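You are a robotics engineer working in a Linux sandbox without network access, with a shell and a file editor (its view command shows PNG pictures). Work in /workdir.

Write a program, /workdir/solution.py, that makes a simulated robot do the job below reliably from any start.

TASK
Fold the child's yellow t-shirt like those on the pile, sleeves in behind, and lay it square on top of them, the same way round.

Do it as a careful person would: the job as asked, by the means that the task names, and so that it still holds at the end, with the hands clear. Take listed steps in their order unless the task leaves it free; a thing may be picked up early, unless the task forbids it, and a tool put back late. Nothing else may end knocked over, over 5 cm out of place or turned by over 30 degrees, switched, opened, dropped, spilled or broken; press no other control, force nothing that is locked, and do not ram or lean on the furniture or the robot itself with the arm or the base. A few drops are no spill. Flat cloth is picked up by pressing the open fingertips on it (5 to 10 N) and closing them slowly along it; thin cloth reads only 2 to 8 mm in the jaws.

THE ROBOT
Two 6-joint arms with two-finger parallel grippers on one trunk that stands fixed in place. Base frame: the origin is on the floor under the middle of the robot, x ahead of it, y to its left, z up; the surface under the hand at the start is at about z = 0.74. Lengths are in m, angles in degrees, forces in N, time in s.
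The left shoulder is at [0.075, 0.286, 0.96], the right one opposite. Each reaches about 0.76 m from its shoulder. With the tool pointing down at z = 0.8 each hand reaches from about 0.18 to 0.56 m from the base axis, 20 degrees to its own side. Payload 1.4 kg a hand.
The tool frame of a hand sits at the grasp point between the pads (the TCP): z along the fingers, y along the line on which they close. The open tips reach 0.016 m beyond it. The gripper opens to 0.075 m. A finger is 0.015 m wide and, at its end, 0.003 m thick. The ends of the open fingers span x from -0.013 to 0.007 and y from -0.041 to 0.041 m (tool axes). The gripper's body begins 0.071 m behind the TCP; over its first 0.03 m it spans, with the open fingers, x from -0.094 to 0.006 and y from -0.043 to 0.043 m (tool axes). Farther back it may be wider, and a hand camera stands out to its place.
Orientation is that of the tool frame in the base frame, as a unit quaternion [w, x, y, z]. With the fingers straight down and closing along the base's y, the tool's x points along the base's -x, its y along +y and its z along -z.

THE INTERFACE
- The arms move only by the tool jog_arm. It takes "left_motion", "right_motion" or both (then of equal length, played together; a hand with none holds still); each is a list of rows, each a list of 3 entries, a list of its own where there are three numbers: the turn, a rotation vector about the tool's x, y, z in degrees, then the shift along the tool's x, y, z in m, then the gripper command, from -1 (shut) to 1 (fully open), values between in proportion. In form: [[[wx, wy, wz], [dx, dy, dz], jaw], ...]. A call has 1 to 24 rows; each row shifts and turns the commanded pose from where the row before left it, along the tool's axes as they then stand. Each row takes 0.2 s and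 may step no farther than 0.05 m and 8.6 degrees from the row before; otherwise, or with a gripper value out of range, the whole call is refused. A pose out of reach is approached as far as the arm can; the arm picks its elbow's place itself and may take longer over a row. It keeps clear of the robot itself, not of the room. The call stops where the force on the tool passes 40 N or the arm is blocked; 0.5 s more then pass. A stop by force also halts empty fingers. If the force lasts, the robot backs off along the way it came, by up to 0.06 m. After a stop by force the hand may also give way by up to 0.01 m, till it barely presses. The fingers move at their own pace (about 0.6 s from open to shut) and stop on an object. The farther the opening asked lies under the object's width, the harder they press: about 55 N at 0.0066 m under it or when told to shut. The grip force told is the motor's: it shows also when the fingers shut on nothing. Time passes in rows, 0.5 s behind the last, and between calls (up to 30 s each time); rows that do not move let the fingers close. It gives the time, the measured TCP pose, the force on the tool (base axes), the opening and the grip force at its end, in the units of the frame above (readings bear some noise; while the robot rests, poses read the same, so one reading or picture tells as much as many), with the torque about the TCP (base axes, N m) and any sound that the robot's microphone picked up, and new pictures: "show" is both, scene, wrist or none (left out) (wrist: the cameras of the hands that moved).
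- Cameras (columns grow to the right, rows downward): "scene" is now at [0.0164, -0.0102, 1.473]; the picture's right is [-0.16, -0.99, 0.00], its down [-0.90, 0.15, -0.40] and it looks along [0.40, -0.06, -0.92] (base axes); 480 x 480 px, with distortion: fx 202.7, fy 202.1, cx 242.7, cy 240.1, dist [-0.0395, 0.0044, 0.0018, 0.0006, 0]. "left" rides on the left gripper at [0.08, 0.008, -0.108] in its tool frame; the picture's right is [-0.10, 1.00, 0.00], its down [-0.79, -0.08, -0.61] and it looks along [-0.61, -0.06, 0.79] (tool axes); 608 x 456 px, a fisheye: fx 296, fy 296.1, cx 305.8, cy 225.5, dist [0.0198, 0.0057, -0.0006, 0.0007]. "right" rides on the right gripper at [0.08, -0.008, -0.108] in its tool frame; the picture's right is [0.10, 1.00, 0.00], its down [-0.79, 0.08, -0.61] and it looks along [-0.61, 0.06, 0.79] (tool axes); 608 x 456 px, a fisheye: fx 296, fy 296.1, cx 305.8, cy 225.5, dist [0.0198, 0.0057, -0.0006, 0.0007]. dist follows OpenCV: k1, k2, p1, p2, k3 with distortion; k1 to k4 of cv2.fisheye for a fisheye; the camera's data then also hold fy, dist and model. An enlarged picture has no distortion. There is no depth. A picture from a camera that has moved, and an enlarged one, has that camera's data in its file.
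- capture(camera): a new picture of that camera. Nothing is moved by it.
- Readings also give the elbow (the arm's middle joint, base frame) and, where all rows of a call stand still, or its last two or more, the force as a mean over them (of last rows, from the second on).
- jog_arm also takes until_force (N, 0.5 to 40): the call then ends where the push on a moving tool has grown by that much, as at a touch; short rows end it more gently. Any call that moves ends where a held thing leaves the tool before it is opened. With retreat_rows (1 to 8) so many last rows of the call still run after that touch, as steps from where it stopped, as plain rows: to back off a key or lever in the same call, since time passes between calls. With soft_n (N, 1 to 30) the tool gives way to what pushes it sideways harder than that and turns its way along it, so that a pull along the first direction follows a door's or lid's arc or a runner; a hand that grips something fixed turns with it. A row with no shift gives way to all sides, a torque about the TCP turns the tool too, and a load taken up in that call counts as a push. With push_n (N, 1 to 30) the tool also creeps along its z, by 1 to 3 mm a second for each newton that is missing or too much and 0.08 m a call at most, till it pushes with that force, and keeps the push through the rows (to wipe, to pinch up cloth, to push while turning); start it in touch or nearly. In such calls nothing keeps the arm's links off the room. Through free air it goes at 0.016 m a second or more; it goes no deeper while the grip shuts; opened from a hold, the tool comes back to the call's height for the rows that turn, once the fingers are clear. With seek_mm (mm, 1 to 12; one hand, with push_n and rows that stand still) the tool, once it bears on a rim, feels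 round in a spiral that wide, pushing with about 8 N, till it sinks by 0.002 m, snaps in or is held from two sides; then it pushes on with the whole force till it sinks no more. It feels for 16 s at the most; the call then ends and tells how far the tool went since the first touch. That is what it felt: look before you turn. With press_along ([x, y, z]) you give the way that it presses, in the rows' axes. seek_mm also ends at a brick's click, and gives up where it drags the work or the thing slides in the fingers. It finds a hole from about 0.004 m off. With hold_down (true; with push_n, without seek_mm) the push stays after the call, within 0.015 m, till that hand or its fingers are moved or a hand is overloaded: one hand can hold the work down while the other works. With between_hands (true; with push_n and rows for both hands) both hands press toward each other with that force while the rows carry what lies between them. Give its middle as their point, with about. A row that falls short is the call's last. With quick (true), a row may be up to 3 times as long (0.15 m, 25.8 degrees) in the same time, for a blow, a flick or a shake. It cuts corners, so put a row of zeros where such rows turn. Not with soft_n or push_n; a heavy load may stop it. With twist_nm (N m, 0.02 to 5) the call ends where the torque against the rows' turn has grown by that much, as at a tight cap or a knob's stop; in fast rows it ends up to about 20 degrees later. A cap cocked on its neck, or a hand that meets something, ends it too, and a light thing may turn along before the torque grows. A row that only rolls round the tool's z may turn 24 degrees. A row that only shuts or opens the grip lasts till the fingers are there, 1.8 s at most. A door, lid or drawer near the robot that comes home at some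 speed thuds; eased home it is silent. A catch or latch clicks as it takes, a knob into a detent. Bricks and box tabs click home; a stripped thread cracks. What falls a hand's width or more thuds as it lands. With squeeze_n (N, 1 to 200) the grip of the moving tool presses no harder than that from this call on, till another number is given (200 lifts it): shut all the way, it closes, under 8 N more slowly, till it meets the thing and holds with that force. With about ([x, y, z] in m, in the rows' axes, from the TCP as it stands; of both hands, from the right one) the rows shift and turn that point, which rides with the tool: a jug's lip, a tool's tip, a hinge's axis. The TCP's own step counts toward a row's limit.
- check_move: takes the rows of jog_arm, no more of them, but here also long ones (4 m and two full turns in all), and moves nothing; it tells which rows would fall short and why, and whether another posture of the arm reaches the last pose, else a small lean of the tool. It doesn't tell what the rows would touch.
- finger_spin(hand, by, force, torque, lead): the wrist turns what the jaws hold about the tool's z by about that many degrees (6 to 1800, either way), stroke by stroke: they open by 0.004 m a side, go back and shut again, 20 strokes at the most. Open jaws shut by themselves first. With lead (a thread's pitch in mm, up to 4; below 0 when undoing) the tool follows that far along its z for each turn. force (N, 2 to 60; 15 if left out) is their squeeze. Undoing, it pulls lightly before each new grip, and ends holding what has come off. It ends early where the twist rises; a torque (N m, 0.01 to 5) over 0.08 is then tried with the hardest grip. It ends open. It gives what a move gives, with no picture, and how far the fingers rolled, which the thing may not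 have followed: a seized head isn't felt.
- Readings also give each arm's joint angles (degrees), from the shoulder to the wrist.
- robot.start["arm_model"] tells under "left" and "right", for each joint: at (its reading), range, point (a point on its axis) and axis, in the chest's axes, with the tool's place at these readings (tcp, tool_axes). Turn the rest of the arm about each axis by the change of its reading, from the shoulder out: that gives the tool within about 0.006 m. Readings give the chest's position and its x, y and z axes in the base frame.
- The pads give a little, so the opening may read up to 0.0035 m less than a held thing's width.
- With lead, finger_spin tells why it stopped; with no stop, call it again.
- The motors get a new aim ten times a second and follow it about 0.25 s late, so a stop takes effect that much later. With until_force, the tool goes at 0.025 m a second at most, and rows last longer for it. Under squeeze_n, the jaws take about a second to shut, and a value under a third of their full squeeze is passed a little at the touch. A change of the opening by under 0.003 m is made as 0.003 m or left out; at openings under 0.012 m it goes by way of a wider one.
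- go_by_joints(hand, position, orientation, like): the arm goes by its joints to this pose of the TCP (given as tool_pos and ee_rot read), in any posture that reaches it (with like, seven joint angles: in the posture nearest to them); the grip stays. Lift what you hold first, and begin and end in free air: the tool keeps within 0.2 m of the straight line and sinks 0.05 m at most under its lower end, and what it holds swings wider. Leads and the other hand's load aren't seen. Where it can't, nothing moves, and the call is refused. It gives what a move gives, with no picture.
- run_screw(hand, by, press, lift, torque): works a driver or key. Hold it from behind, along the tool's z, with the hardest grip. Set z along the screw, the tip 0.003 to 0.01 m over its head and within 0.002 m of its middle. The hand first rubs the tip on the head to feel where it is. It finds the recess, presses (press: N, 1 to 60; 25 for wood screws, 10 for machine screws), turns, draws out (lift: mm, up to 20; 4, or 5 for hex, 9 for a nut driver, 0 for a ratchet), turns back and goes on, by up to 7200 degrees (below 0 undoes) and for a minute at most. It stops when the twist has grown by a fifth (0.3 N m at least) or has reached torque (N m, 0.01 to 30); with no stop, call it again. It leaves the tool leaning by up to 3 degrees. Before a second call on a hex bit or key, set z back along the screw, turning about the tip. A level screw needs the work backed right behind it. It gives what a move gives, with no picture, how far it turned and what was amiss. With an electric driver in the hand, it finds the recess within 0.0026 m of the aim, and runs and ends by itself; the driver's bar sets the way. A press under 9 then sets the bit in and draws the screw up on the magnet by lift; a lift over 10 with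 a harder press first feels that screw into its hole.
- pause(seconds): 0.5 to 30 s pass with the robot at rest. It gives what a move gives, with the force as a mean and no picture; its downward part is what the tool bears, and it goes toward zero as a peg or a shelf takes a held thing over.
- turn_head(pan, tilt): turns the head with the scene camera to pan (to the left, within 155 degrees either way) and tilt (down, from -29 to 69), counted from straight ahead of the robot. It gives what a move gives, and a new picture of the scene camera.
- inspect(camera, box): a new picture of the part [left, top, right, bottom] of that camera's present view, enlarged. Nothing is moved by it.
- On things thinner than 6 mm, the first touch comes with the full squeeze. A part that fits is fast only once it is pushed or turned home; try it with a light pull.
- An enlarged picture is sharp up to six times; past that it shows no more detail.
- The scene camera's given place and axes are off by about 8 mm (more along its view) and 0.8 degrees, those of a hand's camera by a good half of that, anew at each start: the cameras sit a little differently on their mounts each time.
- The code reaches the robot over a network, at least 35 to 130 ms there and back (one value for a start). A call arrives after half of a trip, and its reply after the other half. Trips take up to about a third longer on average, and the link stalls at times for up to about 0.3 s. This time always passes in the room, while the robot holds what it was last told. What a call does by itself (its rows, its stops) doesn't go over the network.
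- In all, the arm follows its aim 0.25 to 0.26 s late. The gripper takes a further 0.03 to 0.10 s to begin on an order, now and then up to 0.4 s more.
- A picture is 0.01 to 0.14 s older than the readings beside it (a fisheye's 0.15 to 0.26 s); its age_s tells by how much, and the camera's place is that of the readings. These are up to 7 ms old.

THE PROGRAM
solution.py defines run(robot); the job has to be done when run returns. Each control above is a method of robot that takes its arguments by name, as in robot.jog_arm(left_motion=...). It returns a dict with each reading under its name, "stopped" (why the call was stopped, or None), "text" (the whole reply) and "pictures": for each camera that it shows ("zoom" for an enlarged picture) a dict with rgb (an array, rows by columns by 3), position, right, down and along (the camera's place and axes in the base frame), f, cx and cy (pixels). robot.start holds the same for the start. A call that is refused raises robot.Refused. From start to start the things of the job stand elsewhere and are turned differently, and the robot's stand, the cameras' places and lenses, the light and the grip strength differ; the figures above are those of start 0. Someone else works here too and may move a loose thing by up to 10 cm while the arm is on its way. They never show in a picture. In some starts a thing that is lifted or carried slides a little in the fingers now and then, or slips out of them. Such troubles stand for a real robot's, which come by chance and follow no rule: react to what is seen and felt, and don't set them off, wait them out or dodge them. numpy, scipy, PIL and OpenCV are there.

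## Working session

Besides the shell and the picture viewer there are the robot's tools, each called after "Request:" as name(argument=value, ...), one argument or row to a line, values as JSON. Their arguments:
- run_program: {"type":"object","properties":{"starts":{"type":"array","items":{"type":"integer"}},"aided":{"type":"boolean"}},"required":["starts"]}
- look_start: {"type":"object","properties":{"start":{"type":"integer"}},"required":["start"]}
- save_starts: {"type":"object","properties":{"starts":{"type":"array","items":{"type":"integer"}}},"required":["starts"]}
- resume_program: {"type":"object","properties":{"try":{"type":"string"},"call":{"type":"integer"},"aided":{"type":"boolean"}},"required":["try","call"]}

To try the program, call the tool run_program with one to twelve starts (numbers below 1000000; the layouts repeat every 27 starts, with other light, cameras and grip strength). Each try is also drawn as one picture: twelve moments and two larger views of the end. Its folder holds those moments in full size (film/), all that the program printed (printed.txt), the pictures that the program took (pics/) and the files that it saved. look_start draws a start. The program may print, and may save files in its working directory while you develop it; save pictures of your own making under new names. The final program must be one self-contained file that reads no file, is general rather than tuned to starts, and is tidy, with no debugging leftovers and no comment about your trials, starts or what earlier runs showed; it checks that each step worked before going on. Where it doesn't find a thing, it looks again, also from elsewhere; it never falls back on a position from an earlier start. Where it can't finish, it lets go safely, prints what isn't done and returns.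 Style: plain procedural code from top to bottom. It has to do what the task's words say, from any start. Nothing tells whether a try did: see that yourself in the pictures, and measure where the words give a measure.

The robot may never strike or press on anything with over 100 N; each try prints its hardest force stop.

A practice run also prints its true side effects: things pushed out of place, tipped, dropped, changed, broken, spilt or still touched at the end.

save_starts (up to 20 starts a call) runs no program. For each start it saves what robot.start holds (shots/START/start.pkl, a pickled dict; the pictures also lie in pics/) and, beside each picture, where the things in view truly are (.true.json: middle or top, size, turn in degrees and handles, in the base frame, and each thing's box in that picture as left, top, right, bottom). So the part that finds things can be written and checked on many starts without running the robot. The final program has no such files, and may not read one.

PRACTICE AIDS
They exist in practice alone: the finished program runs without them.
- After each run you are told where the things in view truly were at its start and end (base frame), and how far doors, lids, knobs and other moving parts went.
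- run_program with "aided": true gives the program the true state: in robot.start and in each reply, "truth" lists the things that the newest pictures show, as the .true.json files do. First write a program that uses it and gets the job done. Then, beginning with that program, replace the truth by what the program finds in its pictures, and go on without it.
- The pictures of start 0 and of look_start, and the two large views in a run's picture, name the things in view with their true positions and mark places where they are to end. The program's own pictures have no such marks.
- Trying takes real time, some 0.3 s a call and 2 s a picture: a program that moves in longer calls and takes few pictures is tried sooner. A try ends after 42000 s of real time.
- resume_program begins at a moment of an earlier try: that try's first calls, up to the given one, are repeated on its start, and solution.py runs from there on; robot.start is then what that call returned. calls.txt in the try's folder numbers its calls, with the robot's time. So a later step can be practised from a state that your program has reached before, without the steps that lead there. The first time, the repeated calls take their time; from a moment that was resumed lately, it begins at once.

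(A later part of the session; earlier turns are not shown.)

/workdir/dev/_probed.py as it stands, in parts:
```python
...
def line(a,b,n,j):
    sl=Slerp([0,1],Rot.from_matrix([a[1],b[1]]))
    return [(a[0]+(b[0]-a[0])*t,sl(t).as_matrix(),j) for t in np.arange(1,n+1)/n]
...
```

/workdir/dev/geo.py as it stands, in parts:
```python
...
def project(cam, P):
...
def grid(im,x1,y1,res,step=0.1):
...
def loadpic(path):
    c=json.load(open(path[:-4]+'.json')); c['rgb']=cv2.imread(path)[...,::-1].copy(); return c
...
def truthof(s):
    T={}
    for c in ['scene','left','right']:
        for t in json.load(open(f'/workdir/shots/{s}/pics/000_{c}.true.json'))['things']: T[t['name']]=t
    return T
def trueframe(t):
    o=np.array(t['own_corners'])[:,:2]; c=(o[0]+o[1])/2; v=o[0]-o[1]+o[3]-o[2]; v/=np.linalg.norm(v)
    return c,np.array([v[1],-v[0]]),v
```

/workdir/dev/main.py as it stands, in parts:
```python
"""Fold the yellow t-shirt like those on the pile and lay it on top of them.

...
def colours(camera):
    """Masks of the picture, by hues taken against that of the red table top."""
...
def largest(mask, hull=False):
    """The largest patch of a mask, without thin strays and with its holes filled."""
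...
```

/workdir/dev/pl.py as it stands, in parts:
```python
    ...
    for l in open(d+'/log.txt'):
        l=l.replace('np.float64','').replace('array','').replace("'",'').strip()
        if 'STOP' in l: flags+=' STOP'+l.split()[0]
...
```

View /tmp/a.png

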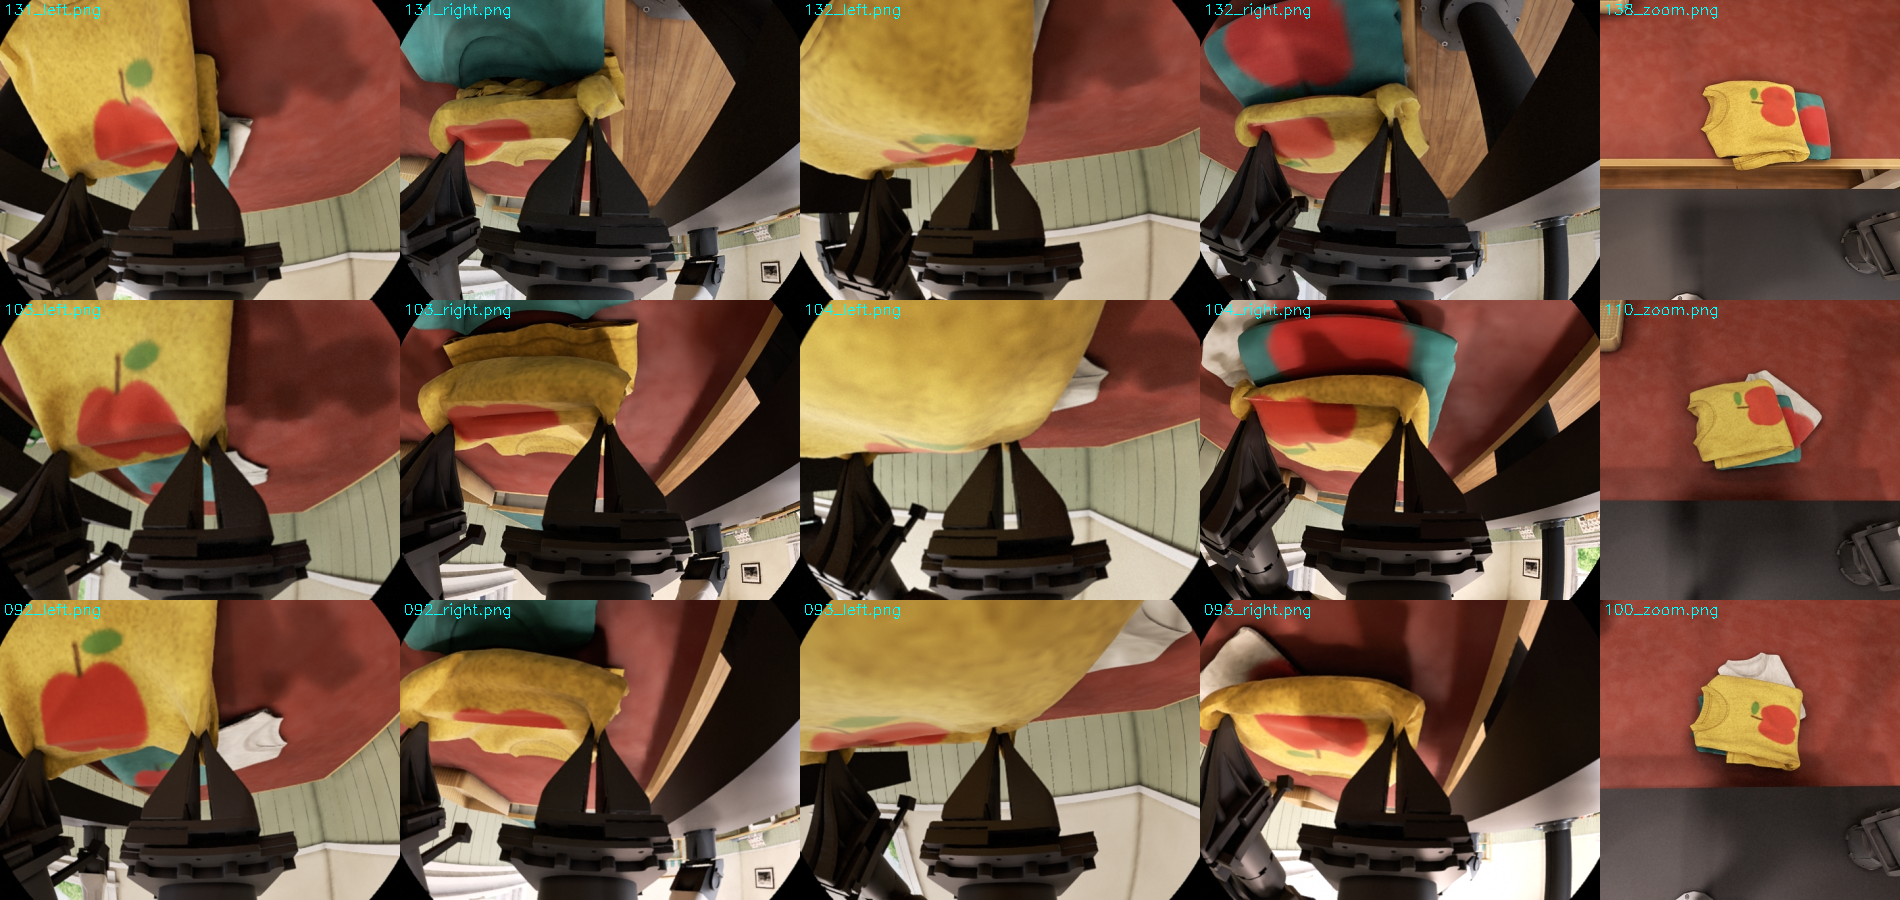

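```bash
cd /workdir && cat > dev/fit.py <<'E'
# offline wrist fits on the loaded pile
import sys,glob,json; sys.path.insert(0,'/workdir/dev')
import numpy as np, cv2, main as M
def load(p):
    c=json.load(open(p[:-4]+'.json')); c['rgb']=cv2.imread(p)[...,::-1].copy(); return c
def cases(run,s):
    d=f'/workdir/runs/{run:03d}_start{s}'; P=[p for p in sorted(glob.glob(d+'/pics/*.png')) if int(p.split('/')[-1][:3])>1]
    L=[l for l in open(d+'/log.txt') if l.startswith('#') and (' inspect ' in l or ' capture ' in l)]
    Z=[p for p in P if 'zoom' in p]; out=[]; k=-1
    for l in L:
        if ' inspect ' in l:
            k+=1
            if 'look_at_pile' in l: last=k
        elif 'push_pile' in l and 'last' in dir():
            nxt=[p for p in P if p>Z[k]][0]; out.append((Z[last],nxt))
    return out
if __name__=='__main__':
    ims=[]
    for s in (270,294,281):
        for z,w in cases(30,s)[-7::2]:
            c=load(w); m=M.colours(c); im=c['rgb'][...,::-1].copy()
            cloth=cv2.morphologyEx(m['either'].astype(np.uint8),cv2.MORPH_OPEN,np.ones((5,5))); im[cloth>cv2.erode(cloth,np.ones((5,5)))]=(255,0,255); ims.append(cv2.resize(im,None,fx=.7,fy=.7))
    ims+=[ims[0]*0]*(-len(ims)%4)
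    cv2.imwrite('/tmp/a.png',np.vstack([np.hstack(ims[i:i+4]) for i in range(0,len(ims),4)]))
E
python3 dev/fit.py; ls runs/030_start280/pics
```

```text
000_left.json
000_left.png
000_right.json
000_right.png
000_scene.json
000_scene.png
001_scene.json
001_scene.png
003_zoom.json
003_zoom.png
007_right.json
007_right.png
010_zoom.json
010_zoom.png
014_right.json
014_right.png
017_zoom.json
017_zoom.png
021_right.json
021_right.png
024_zoom.json
024_zoom.png
```

View /tmp/a.png

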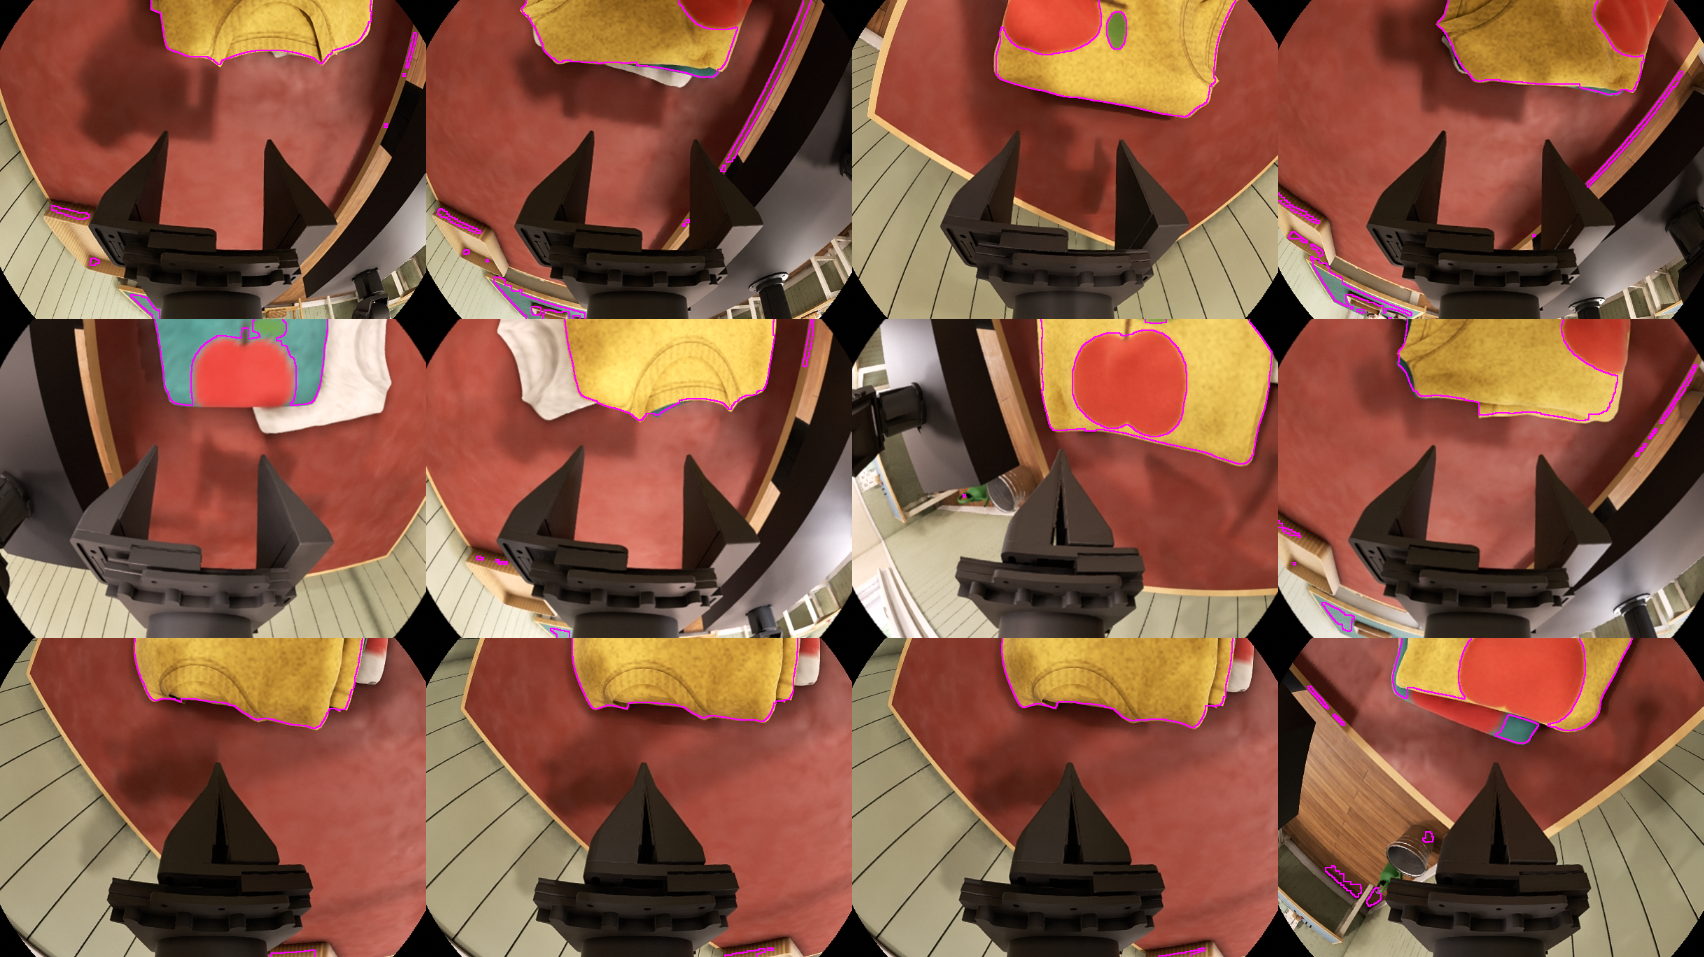

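```bash
cd /workdir && grep -E "> (find_strip|hand_error|find_shirt)" runs/030_start293/log.txt | sed 's/np.float64//g' | cut -c1-190 | tail -8; grep -E "> find_shirt" runs/030_start280/log.txt; ls runs/030_start293/pics | tail -14 | tr '\n' ' '; python3 - <<'E'
import sys; sys.path.insert(0,'dev')
from fit import *
P=sorted(glob.glob('runs/030_start293/pics/*.png'))[-4:-1]+['runs/030_start280/pics/003_zoom.png','runs/030_start280/pics/007_right.png']
ims=[]
for p in P:
    c=load(p); m=M.colours(c); im=c['rgb'][...,::-1].copy()
    cloth=cv2.morphologyEx(m['yellow'].astype(np.uint8),cv2.MORPH_OPEN,np.ones((5,5))); im[cloth>cv2.erode(cloth,np.ones((3,3)))]=(255,0,255); ims.append(cv2.resize(im,(int(im.shape[1]*456/im.shape[0]),456)))
a=np.hstack(ims[:3]); b=np.hstack(ims[3:]); W=max(a.shape[1],b.shape[1])
cv2.imwrite('/tmp/a.png',np.vstack([np.pad(r,((0,0),(0,W-r.shape[1]),(0,0))) for r in (a,b)]))
E
```

```text
   > hand_error ('left', 'ok', (array([-22.,  -5.,   6.]), array([-1. , -7. ,  2.1]), array([0.99, 0.84])))
   > hand_error ('right', 'BAD', (array([ -2., -43., -20.]), array([-7.5,  1.5, -0.6]), array([0.98, 0.47])))
   > find_strip {'hem': [0.366, -0.012], 'heading': 90.293, 'length': 0.406, 'widths': [0.198, 0.202, 0.204, 0.196, 0.184, 0.185, 0.19, 0.202, 0.206]}
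   > hand_error ('left', 'ok', (array([-22.,  -2.,   5.]), array([-1. , -7.3,  1.8]), array([0.97, 0.73])))
   > hand_error ('right', 'BAD', (array([ -4., -45., -18.]), array([-7.9,  1.6, -0.3]), array([0.99, 0.52])))
   > find_strip {'hem': [0.366, -0.012], 'heading': 90.375, 'length': 0.406, 'widths': [0.196, 0.202, 0.204, 0.196, 0.184, 0.184, 0.19, 0.202, 0.206]}
   > hand_error ('left', 'ok', (array([-21.,  -2.,   4.]), array([-0.9, -6.8,  1.7]), array([0.96, 0.75])))
   > hand_error ('right', 'BAD', (array([ -2., -42., -18.]), array([-8.3,  1.8, -0.8]), array([0.99, 0.51])))
   > find_shirt {'hem': [0.36, 0.097], 'heading': 3.181}
   > find_shirt {'hem': [0.36, 0.098], 'heading': 3.326}
   > find_shirt {'hem': [0.36, 0.098], 'heading': 3.187}
106_zoom.json 106_zoom.png 110_left.json 110_left.png 111_right.json 111_right.png 115_zoom.json 115_zoom.png 120_left.json 120_left.png 121_right.json 121_right.png 125_zoom.json 125_zoom.png 
```

View /tmp/a.png

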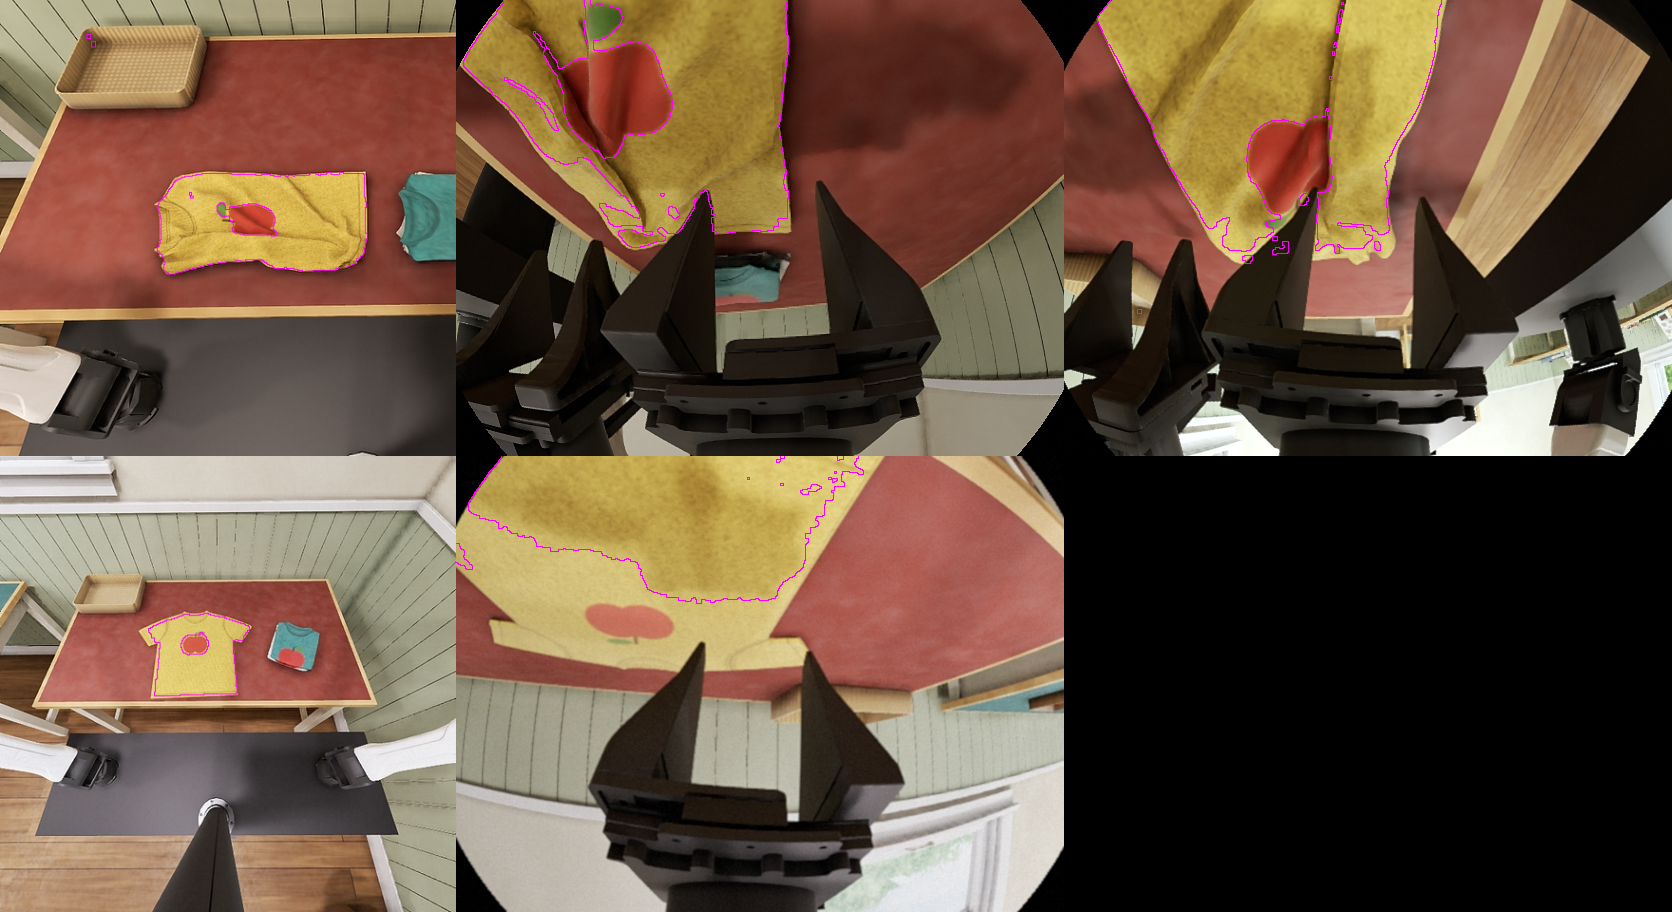

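Request:
save_starts(
  starts=[280,400,401,402,403,404,405,406,407,408,409,410,411,412,413,414,415,416,417,418],
)

```text
shots/280: start.pkl, pics/000_scene.true.json, pics/000_right.true.json, pics/000_left.true.json
shots/400: start.pkl, pics/000_scene.true.json, pics/000_right.true.json, pics/000_left.true.json
shots/401: start.pkl, pics/000_scene.true.json, pics/000_right.true.json, pics/000_left.true.json
shots/402: start.pkl, pics/000_scene.true.json, pics/000_right.true.json, pics/000_left.true.json
shots/403: start.pkl, pics/000_scene.true.json, pics/000_right.true.json, pics/000_left.true.json
shots/404: start.pkl, pics/000_scene.true.json, pics/000_right.true.json, pics/000_left.true.json
shots/405: start.pkl, pics/000_scene.true.json, pics/000_right.true.json, pics/000_left.true.json
shots/406: start.pkl, pics/000_scene.true.json, pics/000_right.true.json, pics/000_left.true.json
shots/407: start.pkl, pics/000_scene.true.json, pics/000_right.true.json, pics/000_left.true.json
shots/408: start.pkl, pics/000_scene.true.json, pics/000_right.true.json, pics/000_left.true.json
shots/409: start.pkl, pics/000_scene.true.json, pics/000_right.true.json, pics/000_left.true.json
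shots/410: start.pkl, pics/000_scene.true.json, pics/000_right.true.json, pics/000_left.true.json
shots/411: start.pkl, pics/000_scene.true.json, pics/000_right.true.json, pics/000_left.true.json
shots/412: start.pkl, pics/000_scene.true.json, pics/000_right.true.json, pics/000_left.true.json
shots/413: start.pkl, pics/000_scene.true.json, pics/000_right.true.json, pics/000_left.true.json
shots/414: start.pkl, pics/000_scene.true.json, pics/000_right.true.json, pics/000_left.true.json
shots/415: start.pkl, pics/000_scene.true.json, pics/000_right.true.json, pics/000_left.true.json
shots/416: start.pkl, pics/000_scene.true.json, pics/000_right.true.json, pics/000_left.true.json
shots/417: start.pkl, pics/000_scene.true.json, pics/000_right.true.json, pics/000_left.true.json
shots/418: start.pkl, pics/000_scene.true.json, pics/000_right.true.json, pics/000_left.true.json
```

Request:
save_starts(
  starts=[419,420,421,422,423,424,425,426,427,428,429,430,431,432,433,434,435,436,437,438],
)

```text
shots/419: start.pkl, pics/000_scene.true.json, pics/000_right.true.json, pics/000_left.true.json
shots/420: start.pkl, pics/000_scene.true.json, pics/000_right.true.json, pics/000_left.true.json
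shots/421: start.pkl, pics/000_scene.true.json, pics/000_right.true.json, pics/000_left.true.json
shots/422: start.pkl, pics/000_scene.true.json, pics/000_right.true.json, pics/000_left.true.json
shots/423: start.pkl, pics/000_scene.true.json, pics/000_right.true.json, pics/000_left.true.json
shots/424: start.pkl, pics/000_scene.true.json, pics/000_right.true.json, pics/000_left.true.json
shots/425: start.pkl, pics/000_scene.true.json, pics/000_right.true.json, pics/000_left.true.json
shots/426: start.pkl, pics/000_scene.true.json, pics/000_right.true.json, pics/000_left.true.json
shots/427: start.pkl, pics/000_scene.true.json, pics/000_right.true.json, pics/000_left.true.json
shots/428: start.pkl, pics/000_scene.true.json, pics/000_right.true.json, pics/000_left.true.json
shots/429: start.pkl, pics/000_scene.true.json, pics/000_right.true.json, pics/000_left.true.json
shots/430: start.pkl, pics/000_scene.true.json, pics/000_right.true.json, pics/000_left.true.json
shots/431: start.pkl, pics/000_scene.true.json, pics/000_right.true.json, pics/000_left.true.json
shots/432: start.pkl, pics/000_scene.true.json, pics/000_right.true.json, pics/000_left.true.json
shots/433: start.pkl, pics/000_scene.true.json, pics/000_right.true.json, pics/000_left.true.json
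shots/434: start.pkl, pics/000_scene.true.json, pics/000_right.true.json, pics/000_left.true.json
shots/435: start.pkl, pics/000_scene.true.json, pics/000_right.true.json, pics/000_left.true.json
shots/436: start.pkl, pics/000_scene.true.json, pics/000_right.true.json, pics/000_left.true.json
shots/437: start.pkl, pics/000_scene.true.json, pics/000_right.true.json, pics/000_left.true.json
shots/438: start.pkl, pics/000_scene.true.json, pics/000_right.true.json, pics/000_left.true.json
```

```bash
cd /workdir && cat dev/geo.py; ls shots/400 shots/400/pics
```

```text
import numpy as np, cv2, pickle, json
def project(cam, P):
    P=np.asarray(P,float); d=P-np.asarray(cam['position'])
    x,y,z=d@np.asarray(cam['right']),d@np.asarray(cam['down']),d@np.asarray(cam['along'])
    k=cam.get('dist'); fy=cam.get('fy',cam['f'])
    if cam.get('model')=='fisheye':
        r=np.hypot(x,y)+1e-12; t=np.arctan2(r,z)
        s=t*(1+k[0]*t**2+k[1]*t**4+k[2]*t**6+k[3]*t**8)/r
        a,b=x*s,y*s
    else:
        z=np.maximum(z,1e-6); a,b=x/z,y/z
        if k is not None:
            r2=a*a+b*b; g=1+k[0]*r2+k[1]*r2**2+k[4]*r2**3
            a,b=a*g+2*k[2]*a*b+k[3]*(r2+2*a*a), b*g+k[2]*(r2+2*b*b)+2*k[3]*a*b
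    return np.stack([cam['cx']+cam['f']*a,cam['cy']+fy*b],-1)
def topview(cam,z=0.742,x0=0.05,x1=1.05,y0=-0.85,y1=0.85,res=0.002):
    xs=np.arange(x1,x0,-res); ys=np.arange(y1,y0,-res)
    X,Y=np.meshgrid(xs,ys,indexing='ij')
    uv=project(cam,np.stack([X,Y,np.full_like(X,z)],-1)).astype(np.float32)
    return cv2.remap(cam['rgb'],uv[...,0],uv[...,1],cv2.INTER_LINEAR)
def grid(im,x1,y1,res,step=0.1):
    im=im.copy()
    for x in np.arange(-1,1.5,step):
        r=int(round((x1-x)/res))
        if 0<=r<im.shape[0]:
            im[r,::4]=255; cv2.putText(im,f'{x:.2f}',(0,r),0,0.35,(255,255,255))
    for y in np.arange(-1,1.5,step):
        c=int(round((y1-y)/res))
        if 0<=c<im.shape[1]:
            im[::4,c]=255; cv2.putText(im,f'{y:.2f}',(c,10),0,0.35,(255,255,255))
    return im
def loadpic(path):
    c=json.load(open(path[:-4]+'.json')); c['rgb']=cv2.imread(path)[...,::-1].copy(); return c
def save(p,im): cv2.imwrite(p,im[...,::-1])
HALF=np.array([[0,0.1665],[0.257,0.1665],[0.249,0.203],[0.343,0.259],[0.408,0.150],[0.438,0.068],[0.452,0.054],[0.440,0.035],[0.436,0]])
OUT=np.vstack([HALF,HALF[-2::-1]*[1,-1]])
def rays(cam,uv):
    uv=np.asarray(uv,float).reshape(-1,1,2); K=np.array([[cam['f'],0,cam['cx']],[0,cam.get('fy',cam['f']),cam['cy']],[0,0,1.]])
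    if cam.get('model')=='fisheye': ab=cv2.fisheye.undistortPoints(uv,K,np.array(cam['dist'],float))
    else: ab=cv2.undistortPoints(uv,K,np.array(cam.get('dist',np.zeros(5)),float))
    ab=ab.reshape(-1,2)
    return ab[:,:1]*np.array(cam['right'])+ab[:,1:]*np.array(cam['down'])+np.array(cam['along'])
def polydist(P,poly):
    a=poly; b=np.roll(poly,-1,0); e=b-a
    t=np.clip(((P[:,None]-a)*e).sum(-1)/(e*e).sum(-1),0,1); d=P[:,None]-a-t[...,None]*e
    n=np.linalg.norm(d,axis=-1); i=n.argmin(1); r=np.arange(len(P))
    return n[r,i]*np.sign(e[i,0]*d[r,i,1]-e[i,1]*d[r,i,0])
def truthof(s):
    T={}
    for c in ['scene','left','right']:
        for t in json.load(open(f'/workdir/shots/{s}/pics/000_{c}.true.json'))['things']: T[t['name']]=t
    return T
def trueframe(t):
    o=np.array(t['own_corners'])[:,:2]; c=(o[0]+o[1])/2; v=o[0]-o[1]+o[3]-o[2]; v/=np.linalg.norm(v)
    return c,np.array([v[1],-v[0]]),v
shots/400:
pics
start.pkl

shots/400/pics:
000_left.json
000_left.png
000_left.true.json
000_right.json
000_right.png
000_right.true.json
000_scene.json
000_scene.png
000_scene.true.json
```

```bash
cd /workdir && cat > dev/col.py <<'E'
import sys,glob; sys.path.insert(0,'/workdir/dev')
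from geo import *; import main as M
import matplotlib; matplotlib.use('Agg'); import matplotlib.pyplot as plt
def feats(c):
    level=np.log(cv2.GaussianBlur(c['rgb'],(0,0),0.8)+4.0); g,b=level[...,1]-level[...,0],level[...,2]-level[...,1]
    lit=level.max(-1)>np.log(35); t=lit&(g>-1)&(g<-0.48)&(b>-0.36)
    return g-np.median(g[t]),b-np.median(b[t]),lit,np.median(g[t]),np.median(b[t]),g,b
Y=[];R=[];rng=np.random.default_rng(0)
for d in sorted(glob.glob('/workdir/shots/*')):
    s=int(d.split('/')[-1]); c0,u,v=trueframe(truthof(s)['yellow t-shirt'])
    for cam in ('scene','left','right'):
        c=loadpic(f'{d}/pics/000_{cam}.png'); g,b,lit,g0,b0,ga,ba=feats(c)
        P=c0+np.array([[a,w] for a in np.arange(0.04,0.39,0.01) for w in (-0.12,-0.1,-0.08,0.08,0.1,0.12)])@np.array([u,v])
        uv=project(c,np.c_[P,np.full(len(P),0.742)]).round().astype(int); ok=(uv>=0).all(1)&(uv[:,0]<g.shape[1])&(uv[:,1]<g.shape[0]); uv=uv[ok]
        k=(uv[:,1],uv[:,0]); val=c['rgb'][k].astype(float); ok=(val[:,0]>90)&(b[k]<-0.2)&(g[k]>0.2)
        Y+=[(s,cam=='scene',*x) for x in zip(g[k][ok],b[k][ok],ga[k][ok],ba[k][ok],val[ok,0])]
        red=M.largest(lit&(g<0.2)&(b>-0.25),hull=True).astype(np.uint8)
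        ring=(cv2.dilate(red,np.ones((7,7)))>cv2.dilate(red,np.ones((3,3))))&(g>0.25)&(b<-0.2)&(c['rgb'][...,0]>90)
        if cam=='scene':
            k=tuple(rng.permutation(np.argwhere(ring))[:150].T); R+=[(s,1,*x) for x in zip(g[k],b[k],ga[k],ba[k],c['rgb'][k][:,0])]
Y=np.array(Y,float);R=np.array(R,float)
f,ax=plt.subplots(1,3,figsize=(18,6))
for a,(i,j) in zip(ax,((2,3),(4,5),(6,3))):
    a.plot(Y[:,i],Y[:,j],'.',c='gold',ms=1); a.plot(R[:,i],R[:,j],'.',c='brown',ms=1); m=Y[:,0]==280; a.plot(Y[m,i],Y[m,j],'.',c='b',ms=2);m=R[:,0]==280; a.plot(R[m,i],R[m,j],'.',c='k',ms=2); a.grid()
plt.tight_layout(); plt.savefig('/tmp/a.png',dpi=90)
E
python3 dev/col.py
```

```text
Traceback (most recent call last):
  File "/workdir/dev/col.py", line 3, in <module>
    import matplotlib; matplotlib.use('Agg'); import matplotlib.pyplot as plt
    ^^^^^^^^^^^^^^^^^
ModuleNotFoundError: No module named 'matplotlib'
```

```bash
cd /workdir && python3 - <<'E'
t=open('dev/col.py').read()
t=t.replace("import matplotlib; matplotlib.use('Agg'); import matplotlib.pyplot as plt\n","")
t=t[:t.index("f,ax=")]+'''ims=[]
for (i,j),(x0,x1),(y0,y1) in zip(((2,3),(4,5),(6,3)),((0.1,0.9),(-0.5,0.1),(80,256)),((-1.4,0),(-1.5,0),(-1.4,0))):
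    im=np.full((600,600,3),255,np.uint8)
    for v in np.arange(-1.5,0.01,0.1):
        r=int((y1-v)/(y1-y0)*599); cv2.line(im,(0,r),(599,r),(220,220,220)); cv2.putText(im,f'{v:.1f}',(0,r),0,0.35,(0,0,0))
    for v in np.linspace(x0,x1,9 if i!=4 else 7):
        r=int((v-x0)/(x1-x0)*599); cv2.line(im,(r,0),(r,599),(220,220,220)); cv2.putText(im,f'{v:.1f}',(r,590),0,0.35,(0,0,0))
    for D,col in ((Y,(0,200,230)),(R,(40,60,160)),(Y[Y[:,0]==280],(255,0,0)),(R[R[:,0]==280],(0,0,0))):
        im[np.clip((y1-D[:,j])/(y1-y0)*599,0,599).astype(int),np.clip((D[:,i]-x0)/(x1-x0)*599,0,599).astype(int)]=col
    ims.append(im)
cv2.imwrite('/tmp/a.png',np.hstack(ims))
'''
open('dev/col.py','w').write(t)
E
python3 dev/col.py
```

```text
(no output)
```

View /tmp/a.png

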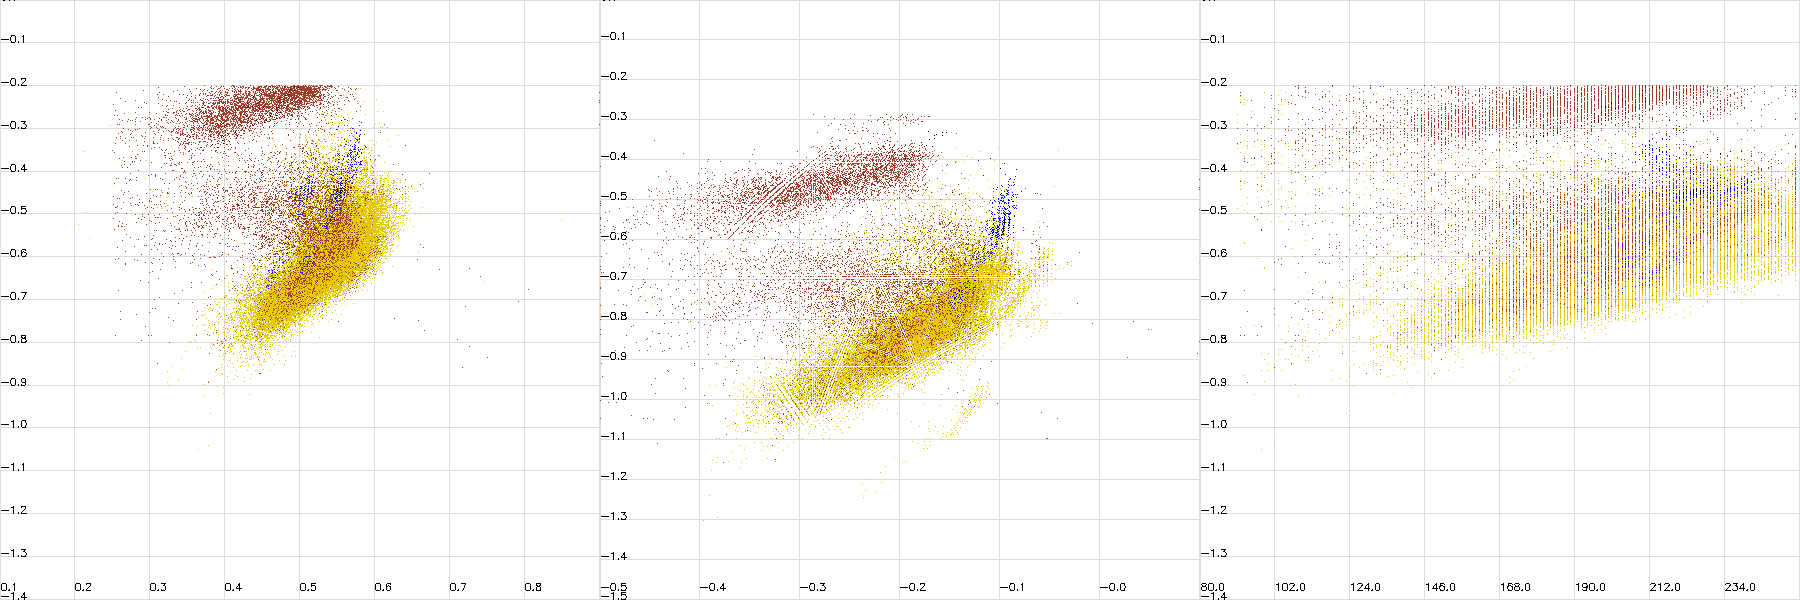

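```bash
cd /workdir && for d in runs/030_* runs/025_*; do echo -n "${d:5} "; python3 - $d <<'E'
import sys,re
L=open(sys.argv[1]+'/log.txt').read().split('\n'); out=[]
for i,l in enumerate(L):
    if '> hand_error' in l and 'fold_onto' in L[i-1]:
        out.append(re.sub(r'\s+',' ',re.sub(r"[(),'.]|array",'',re.sub(r'\.\d+','',l[16:])))[:40].rsplit('[',1)[0])
print(*out[-2:],sep=' | ')
E
done; grep -A2 'carry_cloth<fold_sleeves' runs/030_start293/log.txt | cut -c1-120; grep "> hand_error" runs/030_start293/log.txt | head -2
```

```text
030_start270 left ok [ 12 10 -14] [-4 -1 -1]  | right ok [ 3 -12 -1] [ 1 -5 1 ] 
030_start272 
030_start277 left ok [-4 -6 -9] [1 1 3 ]  | right ok [ 10 -31 -17] [-4 0 -0] 
030_start280 
030_start281 left ok [ -3 -5 -22] [-1 7 3]  | right ok [ -2 -19 -4] [-0 0 0] 
030_start282 left ok [-4 -3 -1] [ 0 -0 4]  | right ok [ 8 -36 -10] [-6 1 -1] 
030_start287 left ok [ 10 5 -17] [ 1 1 -1]  | right ok [ 1 25 -10] [-3 1 -2] 
030_start288 left ok [ -3 -1 -12] [-1 -0 -0]  | right ok [ 13 0 -10] [-6 0 -0] 
030_start289 left ok [-3 7 -5] [-1 -2 -1]  | right ok [ 1 -9 -6] [-4 -2 2] 
030_start291 left ok [-5 -4 -8] [ 0 -4 1]  | right ok [22 14 -8] [2 6 6] 
030_start293 left ok [-21 -2 4] [-0 -6 1]  | right BAD [ -2 -42 -18] [-8 1 -0] 
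030_start294 left ok [ 7 16 -1] [-0 -1 4]  | right ok [-3 5 4] [-5 -0 0] 
025_start0 left ok [ -2 -21 -11] [-4 -4 -0]  | right ok [ 5 19 -3] [-8 -4 2] 
025_start10 
025_start11 
025_start14 left ok [-1 -2 1] [-3 -4 0 ]  | right ok [-10 -27 -2] [-2 -1 -1] 
025_start17 
025_start18 
025_start19 left ok [10 0 -8] [-2 -1 -2]  | right ok [ 10 -27 -0] [-3 -3 0] 
025_start23 
025_start24 left ok [ 11 -9 -14] [-1 -0 0]  | right ok [ 13 -21 -4] [-0 -0 -1] 
025_start3 
025_start5 
025_start9 
#19 jog_arm carry_cloth<fold_sleeves t=50.2 real=1960
     l p=[0.345 0.398 1.117] e=[  4. -15.   1.] rot=[-2.  4. -1.] F=[0.9, -3.3, -0.1] w=3.3
     r p=[0.29  0.07  1.119] e=[ 3. 16.  7.] rot=[ 5. -1.  1.] F=[-0.5, 0.8, -1.8] w=3.3
#20 jog_arm carry_cloth<fold_sleeves t=51.0 real=1985
     l p=[0.325 0.425 1.12 ] e=[ 1. -1.  1.] rot=[-0. -0.  0.] F=[0.9, -4.1, 1.1] w=3.3
     r p=[0.286 0.095 1.121] e=[-0.  1. -0.] rot=[ 0. -0.  0.] F=[-0.5, 1.9, -1.9] w=3.3
#21 jog_arm carry_cloth<fold_sleeves t=53.4 real=2070
     l p=[0.525 0.389 0.945] e=[-1.  4.  2.] rot=[-2.  1. -1.] F=[-3.6, -6.7, -2.4] w=3.3
     r p=[0.487 0.05  0.932] e=[ -1. -10.   0.] rot=[ 1. -0.  1.] F=[-1.8, 3.7, -0.7] w=3.3
#22 jog_arm carry_cloth<fold_sleeves t=56.0 real=2174
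     l p=[0.31  0.406 0.765] e=[-2.  3. -5.] rot=[-2.  1.  1.] F=[1.3, -9.0, -1.1] w=3.3
     r p=[0.287 0.074 0.767] e=[ 3. -4. -3.] rot=[ 2. -0.  1.] F=[1.0, 8.5, 5.2] w=3.3
   > hand_error ('right', 'ok', (array([ -3., -28., -15.]), array([-8.2,  2.9,  1. ]), array([0.7 , 0.44])))
   > hand_error ('left', 'ok', (array([16., -4.,  3.]), array([-0.8,  0.1,  0.2]), array([1.  , 0.41])))
```

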